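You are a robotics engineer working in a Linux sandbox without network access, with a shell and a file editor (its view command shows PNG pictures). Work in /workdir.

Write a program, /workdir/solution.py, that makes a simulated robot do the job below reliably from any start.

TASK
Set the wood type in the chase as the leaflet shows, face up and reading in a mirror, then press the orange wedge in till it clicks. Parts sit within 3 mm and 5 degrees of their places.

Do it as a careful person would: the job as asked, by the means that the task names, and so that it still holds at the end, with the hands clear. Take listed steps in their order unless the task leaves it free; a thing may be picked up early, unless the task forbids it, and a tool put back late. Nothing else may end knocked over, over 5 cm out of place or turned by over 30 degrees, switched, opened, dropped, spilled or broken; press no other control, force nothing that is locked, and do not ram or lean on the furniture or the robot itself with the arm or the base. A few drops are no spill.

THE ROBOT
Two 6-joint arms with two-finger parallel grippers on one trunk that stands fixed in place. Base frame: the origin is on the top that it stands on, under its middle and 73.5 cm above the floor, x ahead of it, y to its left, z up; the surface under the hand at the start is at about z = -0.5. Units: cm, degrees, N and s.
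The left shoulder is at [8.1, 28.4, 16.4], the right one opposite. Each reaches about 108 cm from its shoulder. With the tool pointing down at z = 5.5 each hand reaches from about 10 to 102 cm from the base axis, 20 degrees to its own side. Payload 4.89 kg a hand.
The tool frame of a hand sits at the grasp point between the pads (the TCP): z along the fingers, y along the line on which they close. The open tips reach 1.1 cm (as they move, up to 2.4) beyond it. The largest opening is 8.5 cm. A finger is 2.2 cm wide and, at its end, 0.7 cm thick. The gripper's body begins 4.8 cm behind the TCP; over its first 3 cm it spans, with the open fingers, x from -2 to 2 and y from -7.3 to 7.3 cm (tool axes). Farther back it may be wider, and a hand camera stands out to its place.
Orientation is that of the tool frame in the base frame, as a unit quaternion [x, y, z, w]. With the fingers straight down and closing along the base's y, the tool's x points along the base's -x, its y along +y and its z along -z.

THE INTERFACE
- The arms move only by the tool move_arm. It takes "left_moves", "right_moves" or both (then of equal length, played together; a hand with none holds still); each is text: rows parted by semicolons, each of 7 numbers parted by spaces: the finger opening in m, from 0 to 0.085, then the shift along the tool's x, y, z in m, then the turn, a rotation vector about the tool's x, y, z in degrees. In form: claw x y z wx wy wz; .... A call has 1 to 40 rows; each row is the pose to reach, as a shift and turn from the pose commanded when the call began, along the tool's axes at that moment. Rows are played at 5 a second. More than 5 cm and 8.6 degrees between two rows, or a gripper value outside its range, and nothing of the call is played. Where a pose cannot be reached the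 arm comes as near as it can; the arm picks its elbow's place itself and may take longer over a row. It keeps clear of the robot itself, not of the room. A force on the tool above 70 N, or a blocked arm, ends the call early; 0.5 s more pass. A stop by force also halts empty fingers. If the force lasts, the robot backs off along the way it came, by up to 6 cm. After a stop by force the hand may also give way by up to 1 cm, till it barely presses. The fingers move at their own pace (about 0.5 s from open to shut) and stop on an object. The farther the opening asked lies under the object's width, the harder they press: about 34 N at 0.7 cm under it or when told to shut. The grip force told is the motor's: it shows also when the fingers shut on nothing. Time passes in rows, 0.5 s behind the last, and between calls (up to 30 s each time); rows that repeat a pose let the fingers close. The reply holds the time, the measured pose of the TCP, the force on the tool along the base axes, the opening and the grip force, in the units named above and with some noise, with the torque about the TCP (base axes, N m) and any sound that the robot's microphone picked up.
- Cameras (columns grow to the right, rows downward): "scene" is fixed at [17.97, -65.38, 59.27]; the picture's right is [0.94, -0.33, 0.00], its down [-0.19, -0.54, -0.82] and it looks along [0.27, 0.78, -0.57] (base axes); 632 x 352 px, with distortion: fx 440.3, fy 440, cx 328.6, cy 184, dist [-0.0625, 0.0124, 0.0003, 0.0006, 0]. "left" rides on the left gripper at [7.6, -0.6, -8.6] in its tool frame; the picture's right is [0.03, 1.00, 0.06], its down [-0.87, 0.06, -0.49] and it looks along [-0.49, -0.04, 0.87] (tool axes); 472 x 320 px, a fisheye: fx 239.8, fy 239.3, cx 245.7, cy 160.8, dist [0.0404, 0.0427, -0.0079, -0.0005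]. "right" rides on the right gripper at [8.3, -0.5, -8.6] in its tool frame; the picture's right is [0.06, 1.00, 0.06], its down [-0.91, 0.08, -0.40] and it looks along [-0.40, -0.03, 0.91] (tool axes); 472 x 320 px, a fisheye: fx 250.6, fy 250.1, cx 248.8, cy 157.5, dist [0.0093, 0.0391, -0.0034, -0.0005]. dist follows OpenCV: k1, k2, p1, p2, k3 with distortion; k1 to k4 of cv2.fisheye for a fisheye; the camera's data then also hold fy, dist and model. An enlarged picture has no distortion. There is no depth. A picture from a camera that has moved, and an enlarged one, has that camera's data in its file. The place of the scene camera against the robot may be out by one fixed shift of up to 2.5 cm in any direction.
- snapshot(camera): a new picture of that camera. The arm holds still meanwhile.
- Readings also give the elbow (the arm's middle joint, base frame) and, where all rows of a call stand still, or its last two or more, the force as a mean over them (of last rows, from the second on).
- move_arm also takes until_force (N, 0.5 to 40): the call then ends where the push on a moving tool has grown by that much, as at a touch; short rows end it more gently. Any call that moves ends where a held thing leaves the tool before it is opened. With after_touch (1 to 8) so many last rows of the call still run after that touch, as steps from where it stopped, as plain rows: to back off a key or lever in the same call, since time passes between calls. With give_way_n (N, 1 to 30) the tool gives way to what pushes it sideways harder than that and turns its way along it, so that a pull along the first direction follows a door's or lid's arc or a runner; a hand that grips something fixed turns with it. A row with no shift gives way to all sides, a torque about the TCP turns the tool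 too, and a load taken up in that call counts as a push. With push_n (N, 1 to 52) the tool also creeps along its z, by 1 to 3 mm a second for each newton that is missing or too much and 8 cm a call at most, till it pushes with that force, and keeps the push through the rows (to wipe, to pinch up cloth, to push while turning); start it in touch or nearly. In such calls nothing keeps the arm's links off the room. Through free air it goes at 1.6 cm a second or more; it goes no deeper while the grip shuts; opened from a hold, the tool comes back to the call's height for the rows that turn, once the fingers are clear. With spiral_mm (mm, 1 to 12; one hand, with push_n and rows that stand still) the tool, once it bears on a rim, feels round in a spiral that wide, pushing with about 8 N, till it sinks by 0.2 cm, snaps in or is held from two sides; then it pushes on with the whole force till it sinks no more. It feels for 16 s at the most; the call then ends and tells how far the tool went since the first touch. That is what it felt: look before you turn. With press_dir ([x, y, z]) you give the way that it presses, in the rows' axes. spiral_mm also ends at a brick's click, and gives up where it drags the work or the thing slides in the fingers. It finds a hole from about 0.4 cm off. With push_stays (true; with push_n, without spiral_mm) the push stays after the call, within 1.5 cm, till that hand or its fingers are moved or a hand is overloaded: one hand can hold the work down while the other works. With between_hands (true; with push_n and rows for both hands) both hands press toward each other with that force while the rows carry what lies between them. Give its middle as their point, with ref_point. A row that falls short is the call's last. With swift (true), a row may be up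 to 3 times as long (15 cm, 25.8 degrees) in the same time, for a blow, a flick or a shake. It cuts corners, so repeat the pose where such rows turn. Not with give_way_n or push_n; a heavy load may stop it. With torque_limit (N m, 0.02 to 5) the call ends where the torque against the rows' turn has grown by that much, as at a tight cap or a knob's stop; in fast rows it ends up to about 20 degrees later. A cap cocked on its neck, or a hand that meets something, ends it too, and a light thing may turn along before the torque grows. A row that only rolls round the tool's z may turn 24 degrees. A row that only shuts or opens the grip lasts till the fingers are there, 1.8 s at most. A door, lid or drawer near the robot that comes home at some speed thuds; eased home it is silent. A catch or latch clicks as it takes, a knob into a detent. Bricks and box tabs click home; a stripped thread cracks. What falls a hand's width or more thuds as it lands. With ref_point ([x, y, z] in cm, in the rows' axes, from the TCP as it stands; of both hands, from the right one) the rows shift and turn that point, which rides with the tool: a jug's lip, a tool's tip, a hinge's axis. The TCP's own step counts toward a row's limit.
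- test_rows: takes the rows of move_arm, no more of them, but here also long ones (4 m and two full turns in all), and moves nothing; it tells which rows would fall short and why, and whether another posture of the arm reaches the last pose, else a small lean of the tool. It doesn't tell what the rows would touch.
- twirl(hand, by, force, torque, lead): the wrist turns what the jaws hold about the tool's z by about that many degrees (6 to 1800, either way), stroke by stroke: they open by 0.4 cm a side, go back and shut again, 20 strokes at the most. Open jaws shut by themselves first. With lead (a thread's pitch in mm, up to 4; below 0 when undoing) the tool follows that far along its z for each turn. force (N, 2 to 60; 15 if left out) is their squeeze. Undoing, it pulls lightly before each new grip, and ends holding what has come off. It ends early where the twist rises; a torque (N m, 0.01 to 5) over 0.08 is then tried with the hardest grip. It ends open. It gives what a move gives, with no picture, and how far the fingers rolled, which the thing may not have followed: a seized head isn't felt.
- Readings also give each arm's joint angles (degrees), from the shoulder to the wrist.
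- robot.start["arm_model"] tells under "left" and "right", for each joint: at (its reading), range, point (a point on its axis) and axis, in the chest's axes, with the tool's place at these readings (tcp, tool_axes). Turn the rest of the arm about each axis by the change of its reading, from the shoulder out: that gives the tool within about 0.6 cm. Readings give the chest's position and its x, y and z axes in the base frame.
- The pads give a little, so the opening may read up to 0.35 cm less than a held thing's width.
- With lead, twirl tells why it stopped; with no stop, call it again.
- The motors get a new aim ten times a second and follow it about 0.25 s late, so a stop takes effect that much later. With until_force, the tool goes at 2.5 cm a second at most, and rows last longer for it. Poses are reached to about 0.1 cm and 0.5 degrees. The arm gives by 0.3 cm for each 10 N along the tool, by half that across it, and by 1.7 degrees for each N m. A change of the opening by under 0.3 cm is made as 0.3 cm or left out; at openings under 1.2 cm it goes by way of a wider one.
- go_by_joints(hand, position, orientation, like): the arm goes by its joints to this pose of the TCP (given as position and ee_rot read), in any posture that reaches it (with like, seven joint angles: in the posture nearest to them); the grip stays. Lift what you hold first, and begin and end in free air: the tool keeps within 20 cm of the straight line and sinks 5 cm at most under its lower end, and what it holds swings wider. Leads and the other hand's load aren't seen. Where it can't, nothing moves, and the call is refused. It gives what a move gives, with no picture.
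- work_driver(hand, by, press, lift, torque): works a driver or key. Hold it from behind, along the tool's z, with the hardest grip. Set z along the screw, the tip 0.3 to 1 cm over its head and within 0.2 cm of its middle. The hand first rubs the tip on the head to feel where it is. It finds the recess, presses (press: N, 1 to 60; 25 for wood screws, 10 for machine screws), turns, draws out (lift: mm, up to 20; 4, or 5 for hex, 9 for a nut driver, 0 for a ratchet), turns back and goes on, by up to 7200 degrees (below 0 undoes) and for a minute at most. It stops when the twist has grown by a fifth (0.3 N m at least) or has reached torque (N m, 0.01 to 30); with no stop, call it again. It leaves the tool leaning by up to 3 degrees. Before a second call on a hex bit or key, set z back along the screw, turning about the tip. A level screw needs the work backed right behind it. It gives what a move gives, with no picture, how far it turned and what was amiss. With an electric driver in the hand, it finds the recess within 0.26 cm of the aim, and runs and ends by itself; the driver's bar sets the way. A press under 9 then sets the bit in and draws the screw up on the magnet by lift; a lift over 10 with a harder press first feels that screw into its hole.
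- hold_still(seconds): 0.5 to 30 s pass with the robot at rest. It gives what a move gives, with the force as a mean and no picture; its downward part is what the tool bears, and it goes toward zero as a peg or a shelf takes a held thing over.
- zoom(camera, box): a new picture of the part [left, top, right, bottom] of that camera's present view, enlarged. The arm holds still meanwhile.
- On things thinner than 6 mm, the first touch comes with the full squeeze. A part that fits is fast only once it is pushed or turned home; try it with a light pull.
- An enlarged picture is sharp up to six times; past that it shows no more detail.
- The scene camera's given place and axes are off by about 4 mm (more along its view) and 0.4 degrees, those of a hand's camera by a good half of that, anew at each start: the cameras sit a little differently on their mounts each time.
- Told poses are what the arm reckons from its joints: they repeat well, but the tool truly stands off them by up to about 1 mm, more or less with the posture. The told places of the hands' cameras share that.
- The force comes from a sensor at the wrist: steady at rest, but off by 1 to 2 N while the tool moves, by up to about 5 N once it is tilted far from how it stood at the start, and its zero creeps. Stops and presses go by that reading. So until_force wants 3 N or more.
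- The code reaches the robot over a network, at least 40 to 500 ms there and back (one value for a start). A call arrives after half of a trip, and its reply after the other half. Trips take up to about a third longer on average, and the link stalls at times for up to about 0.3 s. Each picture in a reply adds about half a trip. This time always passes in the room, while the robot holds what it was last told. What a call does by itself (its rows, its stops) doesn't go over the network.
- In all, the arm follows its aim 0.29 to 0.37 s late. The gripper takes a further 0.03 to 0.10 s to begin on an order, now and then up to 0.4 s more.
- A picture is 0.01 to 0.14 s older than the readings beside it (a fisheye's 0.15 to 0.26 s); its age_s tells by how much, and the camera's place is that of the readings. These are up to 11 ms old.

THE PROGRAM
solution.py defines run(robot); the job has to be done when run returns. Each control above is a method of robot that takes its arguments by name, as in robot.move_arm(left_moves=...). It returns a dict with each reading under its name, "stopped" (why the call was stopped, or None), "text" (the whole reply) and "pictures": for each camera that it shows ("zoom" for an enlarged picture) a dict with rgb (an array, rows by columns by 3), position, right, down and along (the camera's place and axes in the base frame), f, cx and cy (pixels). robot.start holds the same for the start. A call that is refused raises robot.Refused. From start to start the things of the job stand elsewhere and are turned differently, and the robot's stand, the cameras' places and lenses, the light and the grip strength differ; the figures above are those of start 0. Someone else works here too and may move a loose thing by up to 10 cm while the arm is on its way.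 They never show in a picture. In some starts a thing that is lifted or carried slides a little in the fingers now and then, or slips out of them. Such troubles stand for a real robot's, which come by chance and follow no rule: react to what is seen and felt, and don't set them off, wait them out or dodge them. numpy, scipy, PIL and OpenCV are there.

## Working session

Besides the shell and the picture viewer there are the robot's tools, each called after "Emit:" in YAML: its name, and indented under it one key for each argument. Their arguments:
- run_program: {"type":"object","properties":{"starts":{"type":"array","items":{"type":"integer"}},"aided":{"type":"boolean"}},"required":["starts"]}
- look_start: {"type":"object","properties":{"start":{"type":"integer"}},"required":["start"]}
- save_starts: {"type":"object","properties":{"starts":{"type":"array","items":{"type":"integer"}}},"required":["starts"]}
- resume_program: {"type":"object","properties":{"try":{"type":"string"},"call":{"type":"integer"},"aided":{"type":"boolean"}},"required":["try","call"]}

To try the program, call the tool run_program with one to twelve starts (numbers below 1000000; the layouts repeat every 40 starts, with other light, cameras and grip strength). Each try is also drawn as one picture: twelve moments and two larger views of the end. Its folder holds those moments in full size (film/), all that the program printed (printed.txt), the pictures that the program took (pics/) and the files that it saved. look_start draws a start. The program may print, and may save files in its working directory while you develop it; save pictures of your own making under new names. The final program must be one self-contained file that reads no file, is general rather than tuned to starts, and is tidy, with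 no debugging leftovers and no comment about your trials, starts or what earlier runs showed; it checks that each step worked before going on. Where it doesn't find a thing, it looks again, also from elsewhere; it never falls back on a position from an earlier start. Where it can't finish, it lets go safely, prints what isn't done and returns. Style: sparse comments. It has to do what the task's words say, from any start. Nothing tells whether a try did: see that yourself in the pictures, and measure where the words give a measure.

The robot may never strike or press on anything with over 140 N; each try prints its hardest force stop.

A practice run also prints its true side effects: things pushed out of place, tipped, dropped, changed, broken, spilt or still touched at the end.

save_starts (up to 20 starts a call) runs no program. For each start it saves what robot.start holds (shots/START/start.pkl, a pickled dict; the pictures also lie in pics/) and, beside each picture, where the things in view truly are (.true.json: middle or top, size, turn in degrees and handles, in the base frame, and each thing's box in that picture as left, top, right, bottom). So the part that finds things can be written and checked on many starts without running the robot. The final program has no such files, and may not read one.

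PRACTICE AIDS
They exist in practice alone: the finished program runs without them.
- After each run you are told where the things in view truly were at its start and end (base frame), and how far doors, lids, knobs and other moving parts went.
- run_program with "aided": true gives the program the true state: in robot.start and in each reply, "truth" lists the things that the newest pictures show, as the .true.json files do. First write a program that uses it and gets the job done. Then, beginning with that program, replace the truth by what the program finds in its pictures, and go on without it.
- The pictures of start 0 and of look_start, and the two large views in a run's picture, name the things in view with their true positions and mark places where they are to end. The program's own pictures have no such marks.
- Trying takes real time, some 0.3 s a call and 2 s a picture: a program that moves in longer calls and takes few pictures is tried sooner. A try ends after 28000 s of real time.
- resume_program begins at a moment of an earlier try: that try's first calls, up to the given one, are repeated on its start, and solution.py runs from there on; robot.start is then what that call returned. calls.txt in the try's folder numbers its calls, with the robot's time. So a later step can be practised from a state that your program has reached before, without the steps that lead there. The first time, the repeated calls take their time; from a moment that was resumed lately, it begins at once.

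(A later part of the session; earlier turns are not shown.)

```bash
cd /workdir && cat src/a_geom.py src/b_parts.py src/c_see.py
```

```text
"""Set THANK(heart)YOU in the chase, mirrored and face up, then lock the line with the wedge.

Lengths are in cm, angles in degrees, forces in N. Poses are 4 x 4 matrices in the base frame.
"""
import contextlib
import functools
import itertools

import cv2
import numpy as np
from numpy.linalg import inv
from scipy import ndimage
from scipy.optimize import least_squares
from scipy.spatial.transform import Rotation

UP = np.array([0.0, 0.0, 1.0])
DOWN = np.diag([-1.0, 1.0, -1.0, 1.0])
CUBE = np.array(list(itertools.product((-1.0, 0.0, 1.0), repeat=3)))


class Trouble(Exception):
    """A step that did not work."""


class Lost(Trouble):
    """A part is not where it was thought to be."""


class Blocked(Trouble):
    """An arm cannot get to a pose."""


# ---------------------------------------------------------------- geometry

def frame(position=(0.0, 0.0, 0.0), rotation=np.eye(3)):
    shape = np.broadcast_shapes(np.shape(position)[:-1], np.shape(rotation)[:-2])
    pose = np.zeros(shape + (4, 4))
    pose[..., :3, :3], pose[..., :3, 3], pose[..., 3, 3] = rotation, position, 1.0
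    return pose


def shift(x=0.0, y=0.0, z=0.0):
    return frame(np.stack(np.broadcast_arrays(x, y, z), -1))


def turn(axis, angle):
    return nudge(np.multiply.outer(angle, np.eye(6)['xyz'.index(axis) + 3]))


def nudge(step):
    """The pose of a shift (3 numbers) and a rotation vector (3 more)."""
    step = np.asarray(step, float)
    return frame(step[..., :3], Rotation.from_rotvec(step[..., 3:], degrees=True).as_matrix())


def step_of(pose):
    spin = Rotation.from_matrix(pose[..., :3, :3]).as_rotvec(degrees=True)
    return np.concatenate([pose[..., :3, 3], spin], -1)


def origin(pose):
    return pose[..., :3, 3]


def carry(pose, points):
    points = np.asarray(points, float)
    moved = points @ np.swapaxes(pose[..., :3, :3], -1, -2)
    return moved + (origin(pose) if pose.ndim == 2 else origin(pose)[..., None, :])


def norm(v):
    return np.linalg.norm(v, axis=-1)


def unit(v):
    return v / (norm(v)[..., None] + 1e-12)


def wrap(angle):
    return (angle + 180.0) % 360.0 - 180.0


def bearing(v):
    return np.degrees(np.arctan2(v[..., 1], v[..., 0]))


def alike(pose, poses, distance, angle):
    step = step_of(inv(pose) @ poses)
    return (norm(step[..., :3]) < distance) & (norm(step[..., 3:]) < angle)


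def levelled(pose):
    """The nearest pose that has one axis upright."""
    axis = pose[:3, np.argmax(np.abs(pose[2, :3]))]
    lean = np.cross(axis * np.sign(axis[2]), UP)
    return frame(origin(pose), Rotation.from_rotvec(unit(lean) * np.arcsin(norm(lean))).as_matrix() @ pose[:3, :3])


def lattice(*axes):
    return np.stack(np.meshgrid(*axes, indexing='ij'), -1)


def around(reach, spacing):
    count = int(round(reach / spacing))
    return np.arange(-count, count + 1) * spacing


def box_distance(points, pose, half):
    excess = np.abs(carry(inv(pose), points)) - half
    return norm(np.maximum(excess, 0.0)) + np.minimum(excess.max(-1), 0.0)


def hidden(eye, points, boxes):
    """Which points lie behind one of the boxes (pose, half size) as seen from the eye."""
    result = np.zeros(len(points), bool)
    for pose, half in boxes:
        start = carry(inv(pose), eye)
        ray = carry(inv(pose), points) - start + 1e-9
        limits = np.sort([(-half - start) / ray, (half - start) / ray], axis=0)
        result |= limits[0].max(-1) < np.minimum(limits[1].min(-1), 1.0)
    return result


# ---------------------------------------------------------------- the parts at nominal size

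def symmetric(*half):
    return list(half) + [(-x, y) for x, y in half[::-1] if x]


def heart_outline():
    lobe = np.radians(np.linspace(-42, 140, 8))
    return symmetric((0, -1.125), *zip(0.55 + 0.62 * np.cos(lobe), 0.435 + 0.62 * np.sin(lobe)), (0, 0.72))


# The leaflet's order, starting at the yellow arrow.
LINE = ['T', 'H', 'A', 'N', 'K', 'heart', 'Y', 'O', 'U']
WIDTHS = {'T': 2.0, 'H': 2.2, 'A': 2.3, 'N': 2.25, 'K': 2.15, 'heart': 2.7, 'Y': 2.1, 'O': 2.35, 'U': 2.05,
          'E': 1.95, 'L': 1.8, 'wedge': 1.58}
LENGTH, HEIGHT, RELIEF = 3.0, 2.14, 0.18
WEDGE_HEIGHT, CHAMFER = 2.25, (0.25, 0.15, 0.7)
SLOT_LENGTH, SLOT_WIDTH, SLOT_DEPTH, RAIL, RIM_HEIGHT = 22.0, 3.13, 1.0, 1.15, 1.8

# The mirrored faces as seen from above: outline counter-clockwise, then a hole clockwise.
GLYPHS = {
    'T': [symmetric((0.235, -1.26), (0.235, 0.8), (0.815, 0.8), (0.815, 1.26))],
    'H': [symmetric((0.44, -0.235), (0.44, -1.26), (0.905, -1.26), (0.905, 1.26), (0.44, 1.26), (0.44, 0.235))],
    'A': [symmetric((0.335, -0.795), (0.485, -1.26), (0.96, -1.26), (0.275, 1.26)),
          symmetric((0, 0.455), (0.215, -0.3))],
    'N': [[(0.93, -1.26), (0.93, 1.26), (0.39, 1.26), (-0.45, -0.36), (-0.45, 1.26),
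           (-0.93, 1.26), (-0.93, -1.26), (-0.39, -1.26), (0.45, 0.36), (0.45, -1.26)]],
    'K': [[(0.89, -1.26), (0.89, 1.26), (0.42, 1.26), (0.42, 0.345), (-0.28, 1.26), (-0.89, 1.26),
           (-0.12, 0.265), (-0.89, -1.26), (-0.35, -1.26), (0.2, -0.155), (0.42, -0.435), (0.42, -1.26)]],
    'heart': [heart_outline()],
    'Y': [symmetric((0.235, -1.26), (0.235, -0.245), (0.855, 1.15), (0.855, 1.26), (0.405, 1.26), (0, 0.385))],
    'O': [symmetric((0.49, -1.26), (0.975, -0.87), (0.975, 0.87), (0.49, 1.26)),
          symmetric((0.3, 0.79), (0.49, 0.63), (0.49, -0.63), (0.3, -0.79))],
    'U': [symmetric((0.43, -1.26), (0.835, -0.875), (0.835, 1.26), (0.37, 1.26), (0.37, -0.655), (0.21, -0.8))],
    'E': [[(0.76, -1.26), (0.76, 1.26), (-0.76, 1.26), (-0.76, 0.79), (0.33, 0.79), (0.33, 0.235), (-0.45, 0.235),
           (-0.45, -0.235), (0.33, -0.235), (0.33, -0.79), (-0.76, -0.79), (-0.76, -1.26)]],
    'L': [[(0.7, -1.26), (0.7, 1.26), (0.29, 1.26), (0.29, -0.78), (-0.7, -0.78), (-0.7, -1.26)]],
}
SPARES = ('E', 'L')
REVERSIBLE = ('H', 'N', 'O', 'wedge')


def ring(points):
    return zip(points, np.roll(points, -1, axis=0))


def rectangle(x, y, z):
    return np.array([[x, -y, z], [x, y, z], [-x, y, z], [-x, -y, z]], float)


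def trace(edges, spacing, margin):
    """Points along edges (start, end, ...), away from their ends, each with its edge's direction and further data."""
    rows = []
    for a, b, *data in edges:
        length = norm(b - a) - 2 * margin
        count = int(length / spacing + 0.9)
        rows += [(a + unit(b - a) * (margin + length * (k + 0.5) / count), unit(b - a), *data) for k in range(count)]
    return [np.array(column) for column in zip(*rows)]


def half_size(name):
    return np.array([WIDTHS[name], LENGTH, WEDGE_HEIGHT if name == 'wedge' else HEIGHT]) / 2


@functools.lru_cache(maxsize=None)
def edge_model(name):
    """Edge points and directions, the normals of the two faces there, and how many of these must be seen (least, most).

    The shorter a normal, the more squarely its face must be seen to count.
    """
    x, y, z = half_size(name)
    levels = [rectangle(x, y, -z), rectangle(x, y, z)]
    if name == 'wedge':
        levels[:1] = [rectangle(x - CHAMFER[0], y - CHAMFER[1], -z), rectangle(x, y, CHAMFER[2] - z)]
    sides = [np.array([low[k - 1], low[k], high[k], high[k - 1]]) for low, high in zip(levels, levels[1:]) for k in range(4)]
    creases = {}
    for face in sides + [levels[0][::-1], levels[-1]]:
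        normal = unit(np.cross(face[1] - face[0], face[2] - face[1]))
        for a, b in ring(face):
            creases.setdefault(tuple(np.round(a + b, 3)), [a, b]).append(normal)
    edges = [(a, b, (m, n), (1, 2 if m @ n < 0.8 else 1)) for a, b, m, n in creases.values()]
    for polygon in GLYPHS.get(name, []):
        for a, b in ring(np.array([(*corner, z) for corner in polygon])):
            wall = 99 * unit(np.cross(b - a, UP))
            edges += [(a, b, (UP / 6, wall), (2, 2)), (a + RELIEF * UP, b + RELIEF * UP, (UP / 6, -wall), (2, 2))]
    return trace(edges, 0.22, 0.08)


class Part:
    """A type block or the wedge: x across its width, y to the letter's top, z out of its face."""

    def __init__(self, name, scale, pose=None):
        self.name, self.scale, self.pose = name, scale, pose
        self.score = 0.0
        self.seated = False

    @property
    def half(self):
        return self.scale * half_size(self.name)

    def box(self):
        return self.pose, self.half

    def rank(self):
        """How far to believe it against another reading of the same place."""
        return 2.0 if self.seated else self.score - 0.1 * (self.name in SPARES)

    def half_height(self, pose):
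        return np.abs(pose[..., 2, :3]) @ self.half

    def edges(self, poses, chosen):
        """The chosen edge points and their directions, at these poses."""
        points, directions = edge_model(self.name)[:2]
        return carry(poses, self.scale * points[chosen]), directions[chosen] @ np.swapaxes(poses[..., :3, :3], -1, -2)

    def facing(self, poses, eye):
        """Which edge points show toward an eye, at each of these poses."""
        points, _, normals, counts = edge_model(self.name)
        eyes = np.einsum('...ij,...i', poses[..., :3, :3], eye - origin(poses)) / self.scale
        count = sum(eyes @ normals[:, k].T - np.sum(points * normals[:, k], 1) > 0.06 * norm(eyes)[..., None] for k in (0, 1))
        return (counts[:, 0] <= count) & (count <= counts[:, 1])


class Chase:
    """Its frame lies in the middle of the slot at rim height; the line starts at +x, letters point to +y."""

    def __init__(self, pose, scale):
        self.pose, self.scale = pose, scale

    @property
    def table(self):
        return self.pose[2, 3] - RIM_HEIGHT * self.scale

    def outline(self):
        return trace(ring(rectangle(SLOT_LENGTH / 2, SLOT_WIDTH / 2, 0.0)), 0.25, 0.2)

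    def boxes(self):
        sizes = [(12.2, 2.75, RIM_HEIGHT), (12.5, 3.5, 0.85), (14.8, 1.2, 1.3)]
        return [(self.pose @ shift(z=self.scale * (z / 2 - RIM_HEIGHT)), self.scale * np.array([x, y, z / 2]))
                for x, y, z in sizes]

    def seat(self, part):
        """A part's pose in the finished line."""
        if part.name == 'wedge':
            along = (SLOT_LENGTH + sum(WIDTHS[name] for name in LINE)) / 2
        else:
            along = sum(WIDTHS[name] for name in LINE[:LINE.index(part.name)]) + WIDTHS[part.name] / 2
        return self.pose @ shift(self.scale * (SLOT_LENGTH / 2 - along), 0.0, part.half[2] - self.scale * SLOT_DEPTH)


# ---------------------------------------------------------------- pictures

RIM_TINT = np.float32([-0.5, 1.0, 0.0])
INK_TINT = np.float32([0.0, 1.0, -0.5])
MOUNT_PLAY = [0.25, 0.25, 0.3, 0.25, 0.25, 0.25]
REDDER_THAN_WOOD = 0.6
ON_TABLE = [0.2, 0.2, 0.1, 0.01, 0.01, 4.0]


class View:
    """A picture of a hand's camera."""

    def __init__(self, data, side, screens=()):
        self.rgb = cv2.GaussianBlur(data['rgb'].astype(np.float32), (0, 0), 0.8)
        self.side, self.screens = side, list(screens)
        self.told = frame(data['position'], np.transpose([data['right'], data['down'], data['along']]))
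        self.focal = np.array([data['f'], data.get('fy', data['f'])])
        self.centre = np.array([data['cx'], data['cy']])
        self.fisheye = data['dist'] if data.get('model') == 'fisheye' else None
        self.size = np.array(self.rgb.shape[1::-1])
        self.mount(np.eye(4))

    def mount(self, correction):
        """Corrects how the camera sits on the hand."""
        pose = self.told @ correction
        self.eye, self.inverse = origin(pose), inv(pose)
        return self

    def project(self, points):
        q = carry(self.inverse, points)
        xy = q[..., :2] / np.maximum(q[..., 2:], 1e-3)
        if self.fisheye is not None:
            angle = np.minimum(np.arctan(norm(xy)), 1.4)[..., None]
            xy = unit(xy) * angle * np.polyval([*self.fisheye[::-1], 1.0], angle ** 2)
        return xy * self.focal + self.centre

    def shows(self, points, margin=3):
        pixels = self.project(points)
        return np.all((pixels >= margin) & (pixels <= self.size - 1 - margin), axis=-1)

    def sees(self, points, screens=()):
        """Which points are in the picture and behind neither the fingers nor these boxes."""
        return self.shows(points, 6) & ~hidden(self.eye, points, self.screens + list(screens))

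    def resolution(self, point):
        """Pixels per cm."""
        return self.focal[0] / norm(point - self.eye)

    def smooth(self, point, blur):
        return cv2.GaussianBlur(self.rgb, (0, 0), max(0.3, blur * self.resolution(point)))

    def normals(self, points, directions):
        along = unit(self.project(points + 0.05 * directions) - self.project(points))
        return along[..., ::-1] * [-1, 1]

    def logs(self):
        return np.log(cv2.GaussianBlur(self.rgb, (0, 0), 0.9) + 8.0)

    def hues(self):
        """How much brighter, redder and yellower than the green table each pixel is."""
        logs = self.logs()
        values = np.stack([logs[..., 1], logs[..., 0] - logs[..., 1], logs[..., 1] - logs[..., 2]])
        green = values[2] - 3 * values[1]
        return values - np.median(values[:, green > np.percentile(green, 75)], axis=1)[:, None, None]


def sample(image, pixels):
    flat = np.clip(pixels, -9, 9999).reshape(-1, 2).astype(np.float32)
    rows = np.resize(flat, (len(flat) // 1000 + 1, 1000, 2))
    values = cv2.remap(image, rows, None, cv2.INTER_LINEAR, borderMode=cv2.BORDER_REPLICATE)
    return values.reshape(-1, *image.shape[2:])[:len(flat)].reshape(pixels.shape[:-1] + image.shape[2:])


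def disc(radius):
    return (norm(lattice(around(radius, 1), around(radius, 1))) <= radius + 0.01).astype(np.uint8)


def tinted(colours, tint):
    return np.sqrt(colours + 10.0) if tint is None else (colours @ tint)[..., None] / 16


def edge_support(view, part, poses, chosen, tolerance):
    """For each pose, how clearly (0 to 1) the picture shows the chosen edge points of a part."""
    middle = origin(poses).mean(0)
    image = tinted(view.smooth(middle, tolerance / 2), None)
    facing = part.facing(poses, view.eye)
    chosen = chosen & facing.any(0)
    points, directions = part.edges(poses, chosen)
    pixels = view.project(points)
    across = view.normals(points, directions) * max(1.2, tolerance * view.resolution(middle))
    near, far = (norm(sample(image, pixels + k * across) - sample(image, pixels - k * across)) for k in (1, 2.2))
    clarity = near / (near + 0.8) * near / np.maximum(far, near + 1e-6) * view.shows(points)
    return np.sum(clarity * facing[:, chosen], 1) / (facing[:, chosen].sum(1) + 1)


def find_edges(view, points, directions, reach, tint=None):
    """The strongest edge near each point: its pixel, its normal and a weight (which turns pixels into cm)."""
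    middle = points.mean(0)
    resolution = view.resolution(middle)
    image = tinted(view.smooth(middle, reach / 12), tint)
    pixels, normals = view.project(points), view.normals(points, directions)
    offsets = np.linspace(-1, 1, 33) * max(3.0, reach * resolution)
< truncated lines 377-393 >
...inds the corrections (zero at first, of about the priors' size) that lay model edges on picture edges.

    arrange(corrections) gives a list of (view, points, directions) in the base frame.
    Returns the corrections and the share of the points that then lie on an edge.
    """
    priors = np.array(priors, float)
    values = np.zeros(len(priors))

    def residuals(x):
        miss = np.concatenate([np.sum((view.project(points) - pixels) * normals, -1) * weights
                               for (view, points, _), (pixels, normals, weights) in zip(arrange(x * priors), found)])
        return np.concatenate([8 * reach * np.sign(miss) * np.sqrt(np.log1p((6 * miss / reach) ** 2)), x])

    for reach in reaches:
        found = [find_edges(*item, reach, tint) for item in arrange(values * priors)]
        values = least_squares(residuals, values, max_nfev=12).x
    on_edge = []
    for (view, points, _), (pixels, normals, weights) in zip(arrange(values * priors), found):
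        resolution = view.resolution(points.mean(0))
        miss = np.abs(np.sum((view.project(points) - pixels) * normals, -1))
        on_edge.append((miss < max(1.0, 0.04 * resolution)) & (weights * resolution > 0.35))
    return values * priors, np.mean(np.concatenate(on_edge))


def fit_part(views, part, guesses, priors, screens=(), tries=1):
    """The part's pose, from the best few of the guesses, and its share of matching edge points.

    The priors tell how freely it may shift along and turn about a guess's own axes.
    """
    def visible(view, pose):
        return view.sees(part.edges(pose, slice(None))[0], screens)

    def arrange(step):
        return [(view, *part.edges(guess @ nudge(step), chosen)) for view, chosen in sights]

    best = guesses[len(guesses) // 2], 0.0
    promise = sum(edge_support(view, part, guesses, visible(view, best[0]), 0.1) for view in views)
    for _ in range(min(tries, len(guesses))):
        guess = guesses[np.argmax(promise)]
        promise[alike(guess, guesses, 0.2, 7)] = -1.0
        sights = [(view, visible(view, guess) & part.facing(guess, view.eye)) for view in views]
        sights = [(view, chosen) for view, chosen in sights if chosen.sum() > 20]
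        if sights:
            step, support = fit(arrange, priors, (0.2, 0.12, 0.1))
            if support > best[1]:
                best = guess @ nudge(step), support
    return best


def glyph_templates(scale, cell):
    """Each letter block's top at every 10 degrees: masks, and patterns of zero mean and unit length."""
    size, fine = 2 * int(2.0 * scale / cell) + 1, 4
    keys, masks, patterns = [], [], []
    for name, angle in itertools.product(GLYPHS, range(0, 360, 10)):
        top = rectangle(WIDTHS[name] / 2 - 0.03, LENGTH / 2 - 0.03, 0.0)[:, :2]
        layers = []
        for polygons in ([top], [top] + GLYPHS[name]):
            canvas = np.zeros((size * fine, size * fine), np.uint8)
            corners = [np.array(p) @ turn('z', angle)[:2, :2].T * scale / cell * fine + (size * fine - 1) / 2
                       for p in polygons]
            cv2.fillPoly(canvas, [np.round(c[:, ::-1] * 16).astype(np.int32) for c in corners], 1, shift=4)
            layers.append(cv2.resize(canvas.astype(np.float32), (size, size), interpolation=cv2.INTER_AREA).ravel())
        mask = (layers[0] > 0.7).astype(np.float32)
        keys.append((name, angle))
        masks.append(mask / mask.sum())
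        patterns.append(unit(mask * (layers[1] - layers[1] @ masks[-1])) / np.sqrt(mask.sum()))
    return size, keys, np.transpose(masks), np.transpose(patterns).astype(np.float32)


class Reader:
    """Reads the letters."""
    CELL = 0.16

    def __init__(self, chase):
        self.chase = chase
        self.size, self.keys, self.masks, self.patterns = glyph_templates(chase.scale, self.CELL)

    def plan_view(self, view, height):
        """The picture laid on a level plane, with the plane's points and where it is valid."""
        coarse = lattice(np.arange(-6, 85, 2.0), np.arange(-70, 105, 2.0), [self.chase.table + height])[:, :, 0]
        seen = coarse[view.shows(coarse) & (unit(view.eye - coarse)[..., 2] > 0.5)]
        seen = seen if len(seen) else coarse[0, :1]
        low, high = seen.min(0) - 2, seen.max(0) + 2
        points = lattice(*(np.arange(low[k], high[k], self.CELL) for k in (0, 1)), seen[:1, 2])[:, :, 0]
        colours = sample(view.smooth(np.median(seen, 0), self.CELL / 3), view.project(points))
        return colours, points, cv2.erode(view.shows(points).astype(np.uint8), disc(1.3 / self.CELL)) > 0

    def correlate(self, patches):
        patches = patches.reshape(-1, self.size ** 2)
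        variance = patches ** 2 @ self.masks - (patches @ self.masks) ** 2
        return patches @ self.patterns / np.sqrt(np.maximum(variance, 0) + 4)

    def match(self, view, part, pose):
        """How well the picture shows the block's letter if it has this pose; None where its face is turned away."""
        span = around(self.CELL * (self.size // 2), self.CELL)
        face = carry(pose, lattice(span, span, [part.half[2] + RELIEF / 2]))
        if unit(view.eye - origin(pose)) @ pose[:3, 2] < 0.25:
            return None
        ink = sample(view.smooth(origin(pose), self.CELL / 4), view.project(face)) @ INK_TINT
        return float(self.correlate(ink)[0, self.keys.index((part.name, 0))])

    def letters(self, view):
        """The blocks that show their letter, each with a score."""
        scale = self.chase.scale
        colours, points, valid = self.plan_view(view, scale * (HEIGHT + RELIEF / 2))
        ink = colours @ INK_TINT
        mean = cv2.blur(colours, (15, 15))
        spread = np.sqrt(np.maximum(cv2.blur(ink ** 2, (11, 11)) - cv2.blur(ink, (11, 11)) ** 2, 0))
        woody = (mean[..., 0] > 0.9 * mean[..., 1]) & (mean[..., 0] > mean[..., 2])
        cells = np.argwhere(valid & woody & (spread > 0.05 * mean[..., 1] + 1))
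        windows = np.lib.stride_tricks.sliding_window_view(np.pad(ink, self.size // 2, 'edge'), (self.size,) * 2)
        best, which = np.zeros(ink.shape, np.float32), np.zeros(ink.shape, int)
        for start in range(0, len(cells), 4000):
            index = tuple(cells[start:start + 4000].T)
            scores = self.correlate(windows[index])
            best[index], which[index] = scores.max(1), scores.argmax(1)
        found = []
        for cell in map(tuple, np.argwhere((best > 0.68) & (best == cv2.dilate(best, disc(2.0 / self.CELL))))):
            name, angle = self.keys[which[cell]]
            if name == 'heart' and colours[cell][0] < 1.25 * colours[cell][1]:
                continue
            part = Part(name, scale)
            guess = shift(*points[cell][:2], self.chase.table + part.half[2]) @ turn('z', angle + around(4, 2))
            part.pose, support = fit_part([view], part, guess, ON_TABLE)
            part.score = float(best[cell] + support) / 2
            found.append(part)
        return [part for part in found if part.score > 0.64]


def redness(views, point, screens=()):
    """How red a lump is in the picture with the least glare."""
    points = point + CUBE * [0.5, 0.5, 0.3]
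    views = [view for view in views if view.sees(points, screens).all()]
    return max((np.median(sample(view.hues[1], view.project(points))) for view in views), default=0.0)


def likeness(view, chase, point):
    """How much (0 to 1) each pixel has a part's colour: redder than the table, yellower than the chase, not dark grey."""
    bright, red, yellow = view.hues
    off_chase = np.ones_like(red)
    for pose, half in chase.boxes():
        corners = np.clip(view.project(carry(pose, CUBE * half)), -9999, 9999).astype(np.int32)
        cv2.fillConvexPoly(off_chase, cv2.convexHull(corners), 0.0)
    share = np.clip((red - 0.08) / 0.08, 0, 1) * np.clip((yellow + 0.3 - 0.3 * red) / 0.15, off_chase, 1)
    share *= (bright > -0.6) | (view.logs() @ [1, 0, -1] > 0.3)
    share = cv2.morphologyEx(share, cv2.MORPH_OPEN, disc(2))
    return cv2.morphologyEx(share, cv2.MORPH_CLOSE, disc(0.45 * view.resolution(point)))


class Hull:
    """The space between two corners where the pictures agree on a part's colour and nothing known stands."""

    def __init__(self, views, chase, low, high, cell, is_free):
        self.low, self.cell = np.array(low), cell
        self.points = lattice(*(np.arange(a, b, cell) for a, b in zip(low, high)))
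        points = self.points.reshape(-1, 3)
        total, count = np.zeros(len(points)), np.zeros(len(points))
        for view in views:
            seen = np.flatnonzero(view.shows(points))
            seen = seen[view.sees(points[seen])]
            if len(seen):
                total[seen] += sample(likeness(view, chase, points[seen].mean(0)), view.project(points[seen]))
                count[seen] += 1
        values = (total / (count + 0.1)) ** 2
        values[values > 0.01] *= is_free(points[values > 0.01])
        self.values = values.reshape(self.points.shape[:3])

    def lumps(self):
        """The middles of lumps of a part's size, the most distinct first."""
        def blurred(size):
            return ndimage.uniform_filter(self.values, 2 * int(size / self.cell / 2) + 1, mode='constant')

        core = blurred(1.9)
        merit = core - 1.5 * blurred(5.5)
        peaks = (core > 0.15) & (merit > 0.1) & (merit == ndimage.maximum_filter(merit, int(4.0 / self.cell)))
        return self.points[peaks][np.argsort(-merit[peaks])]

    def holds(self, part, poses):
        """How much of the part lies inside, at each of these poses."""
        points = carry(poses, CUBE * (part.half - 0.15))
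        return ndimage.map_coordinates(self.values, np.moveaxis(points - self.low, -1, 0) / self.cell, order=1).mean(-1)


def find_pose(views, part, hull, reader, screens):
    """Fits a part that may lie any way round in the hull. Returns how well edges and letter match, the pose and a score."""
    def merit(poses, tolerance):
        edges = np.mean([edge_support(view, part, poses, frame_edges, tolerance) for view in views], axis=0)
        return edges + hull.holds(part, poses)

    def letter_score(pose):
        matches = [reader.match(view, part, pose) for view in views] if part.name in GLYPHS else []
        return max([match for match in matches if match is not None], default=0.4)

    lumps = hull.lumps()
    if not len(lumps):
        return 0.0, None, 0.0
    random = np.random.default_rng(0)
    frame_edges = (edge_model(part.name)[3][:, 0] == 1) & (np.arange(len(edge_model(part.name)[0])) % 3 == 1)
    poses = frame(lumps[0] + random.normal(0, 0.3, (60000, 3)), Rotation.random(60000, random).as_matrix())
    poses = poses[np.argsort(-hull.holds(part, poses))[:4000]]
    for tolerance, kept in ((0.25, 300), (0.18, 100), (0.12, 40)):
        poses = np.repeat(poses[np.argsort(-merit(poses, tolerance))[:kept]], 12, axis=0)
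        poses = poses @ nudge(tolerance * random.normal(0, [0.4, 0.4, 0.4, 18, 18, 18], (len(poses), 6)))
    poses = poses[np.argsort(-merit(poses, 0.1))]
    fits = []
    for _ in range(3):
        for quarter_turns in Rotation.create_group('O').as_matrix() if len(poses) else []:
            if np.abs(np.abs(quarter_turns) @ part.half - part.half).max() < 0.2:
                pose, support = fit_part(views, part, poses[:1] @ frame(rotation=quarter_turns), [0.2] * 3 + [5] * 3, screens)
                fits.append((support + letter_score(pose), pose, support * min(1.0, 0.4 + hull.holds(part, pose))))
        poses = poses[np.abs(np.abs(poses[:, :3, :3].swapaxes(1, 2) @ poses[:1, :3, :3]).max(1) - 1).max(1) > 0.02]
    return max(fits, key=lambda entry: entry[0])


def spot_chase(view):
    """A score and a rough guess for the chase in a wide picture: a pale rim round a red floor."""
    cell, guesses = 0.35, []
    x, y = np.abs(np.moveaxis(lattice(around(12.6, cell), around(3.2, cell)), -1, 0))
    for angle in range(0, 180, 2):
        plane = shift(35, 20, RIM_HEIGHT - 0.5) @ turn('z', angle)
        points = carry(plane, lattice(around(70, cell), around(45, cell), [0.0])[:, :, 0])
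        colours = sample(view.rgb, view.project(points)) * view.shows(points)[..., None]
        pale = (colours[..., 1] + 8) / (colours[..., 0] + 8) + np.log(colours[..., 1] + 8) / 4
        for scale in (0.95, 1.0, 1.05):
            outside = np.maximum(x / scale - SLOT_LENGTH / 2, y / scale - SLOT_WIDTH / 2)
            rim = np.clip((RAIL / 2 - np.abs(outside - RAIL / 2)) / cell + 0.5, 0, 1).astype(np.float32)
            score = cv2.matchTemplate(pale.astype(np.float32), rim, cv2.TM_CCOEFF_NORMED)
            index = np.unravel_index(np.argmax(score), score.shape)
            middle = points[index[0] + len(x) // 2, index[1] + x.shape[1] // 2]
            guesses.append((float(score[index]), Chase(frame(middle) @ turn('z', angle), scale)))
    return max(guesses, key=lambda guess: guess[0])


def fit_chase(chase, views, reaches, priors, mounts=None):
    """Refines the chase (x, y, z, turn, scale) and, if given, how each camera sits on its hand."""
    points, directions = chase.outline()
    inward = np.cross(UP, directions)
    sides = sorted({view.side for view in views}) if mounts is not None else []

    def unpack(values):
        moved = Chase(chase.pose @ shift(*values[:3]) @ turn('z', values[3]), chase.scale + values[4])
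        return moved, {side: nudge(values[6 + 6 * k:12 + 6 * k]) for k, side in enumerate(sides)}

    def arrange(values):
        moved, corrections = unpack(values)
        items = []
        for view, keep in zip(views, in_view):
            bloom = values[5] / view.resolution(origin(chase.pose))
            placed = carry(moved.pose, moved.scale * points[keep] + bloom * inward[keep])
            items.append((view.mount(corrections[view.side]) if sides else view, placed,
                          directions[keep] @ moved.pose[:3, :3].T))
        return items

    guessed = carry(chase.pose, chase.scale * points)
    in_view = [view.shows(guessed, 12) & view.sees(guessed) for view in views]
    if min(keep.sum() for keep in in_view) < 4:
        return chase, 0.0
    values, support = fit(arrange, [*priors, 1.0, *MOUNT_PLAY * len(sides)], reaches, RIM_TINT)
    moved, corrections = unpack(values)
    if sides:
        mounts.update(corrections)
    return moved, support


def arrow_evidence(chase, view):
    """Positive where the yellow arrow lies on the rail at the +x end, negative at the other."""
    def yellowness(sign):
        shaft = lattice(np.linspace(8.7, 10.2, 8), -SLOT_WIDTH / 2 - np.array([0.45, 0.55, 0.65]), [0.0])[:, :, 0]
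        spots = [carry(chase.pose, chase.scale * shaft * [sign, sign * rail, 1]) for rail in (1, -1)]
        if not view.shows(np.array(spots)).all():
            return 0.0
        arrow, plain = (sample(view.rgb, view.project(spot)) @ [0.5, 0.5, -1] for spot in spots)
        return max(0.0, np.median(arrow.max(1)) - np.median(plain.max(1)))

    return yellowness(1) - yellowness(-1)
```

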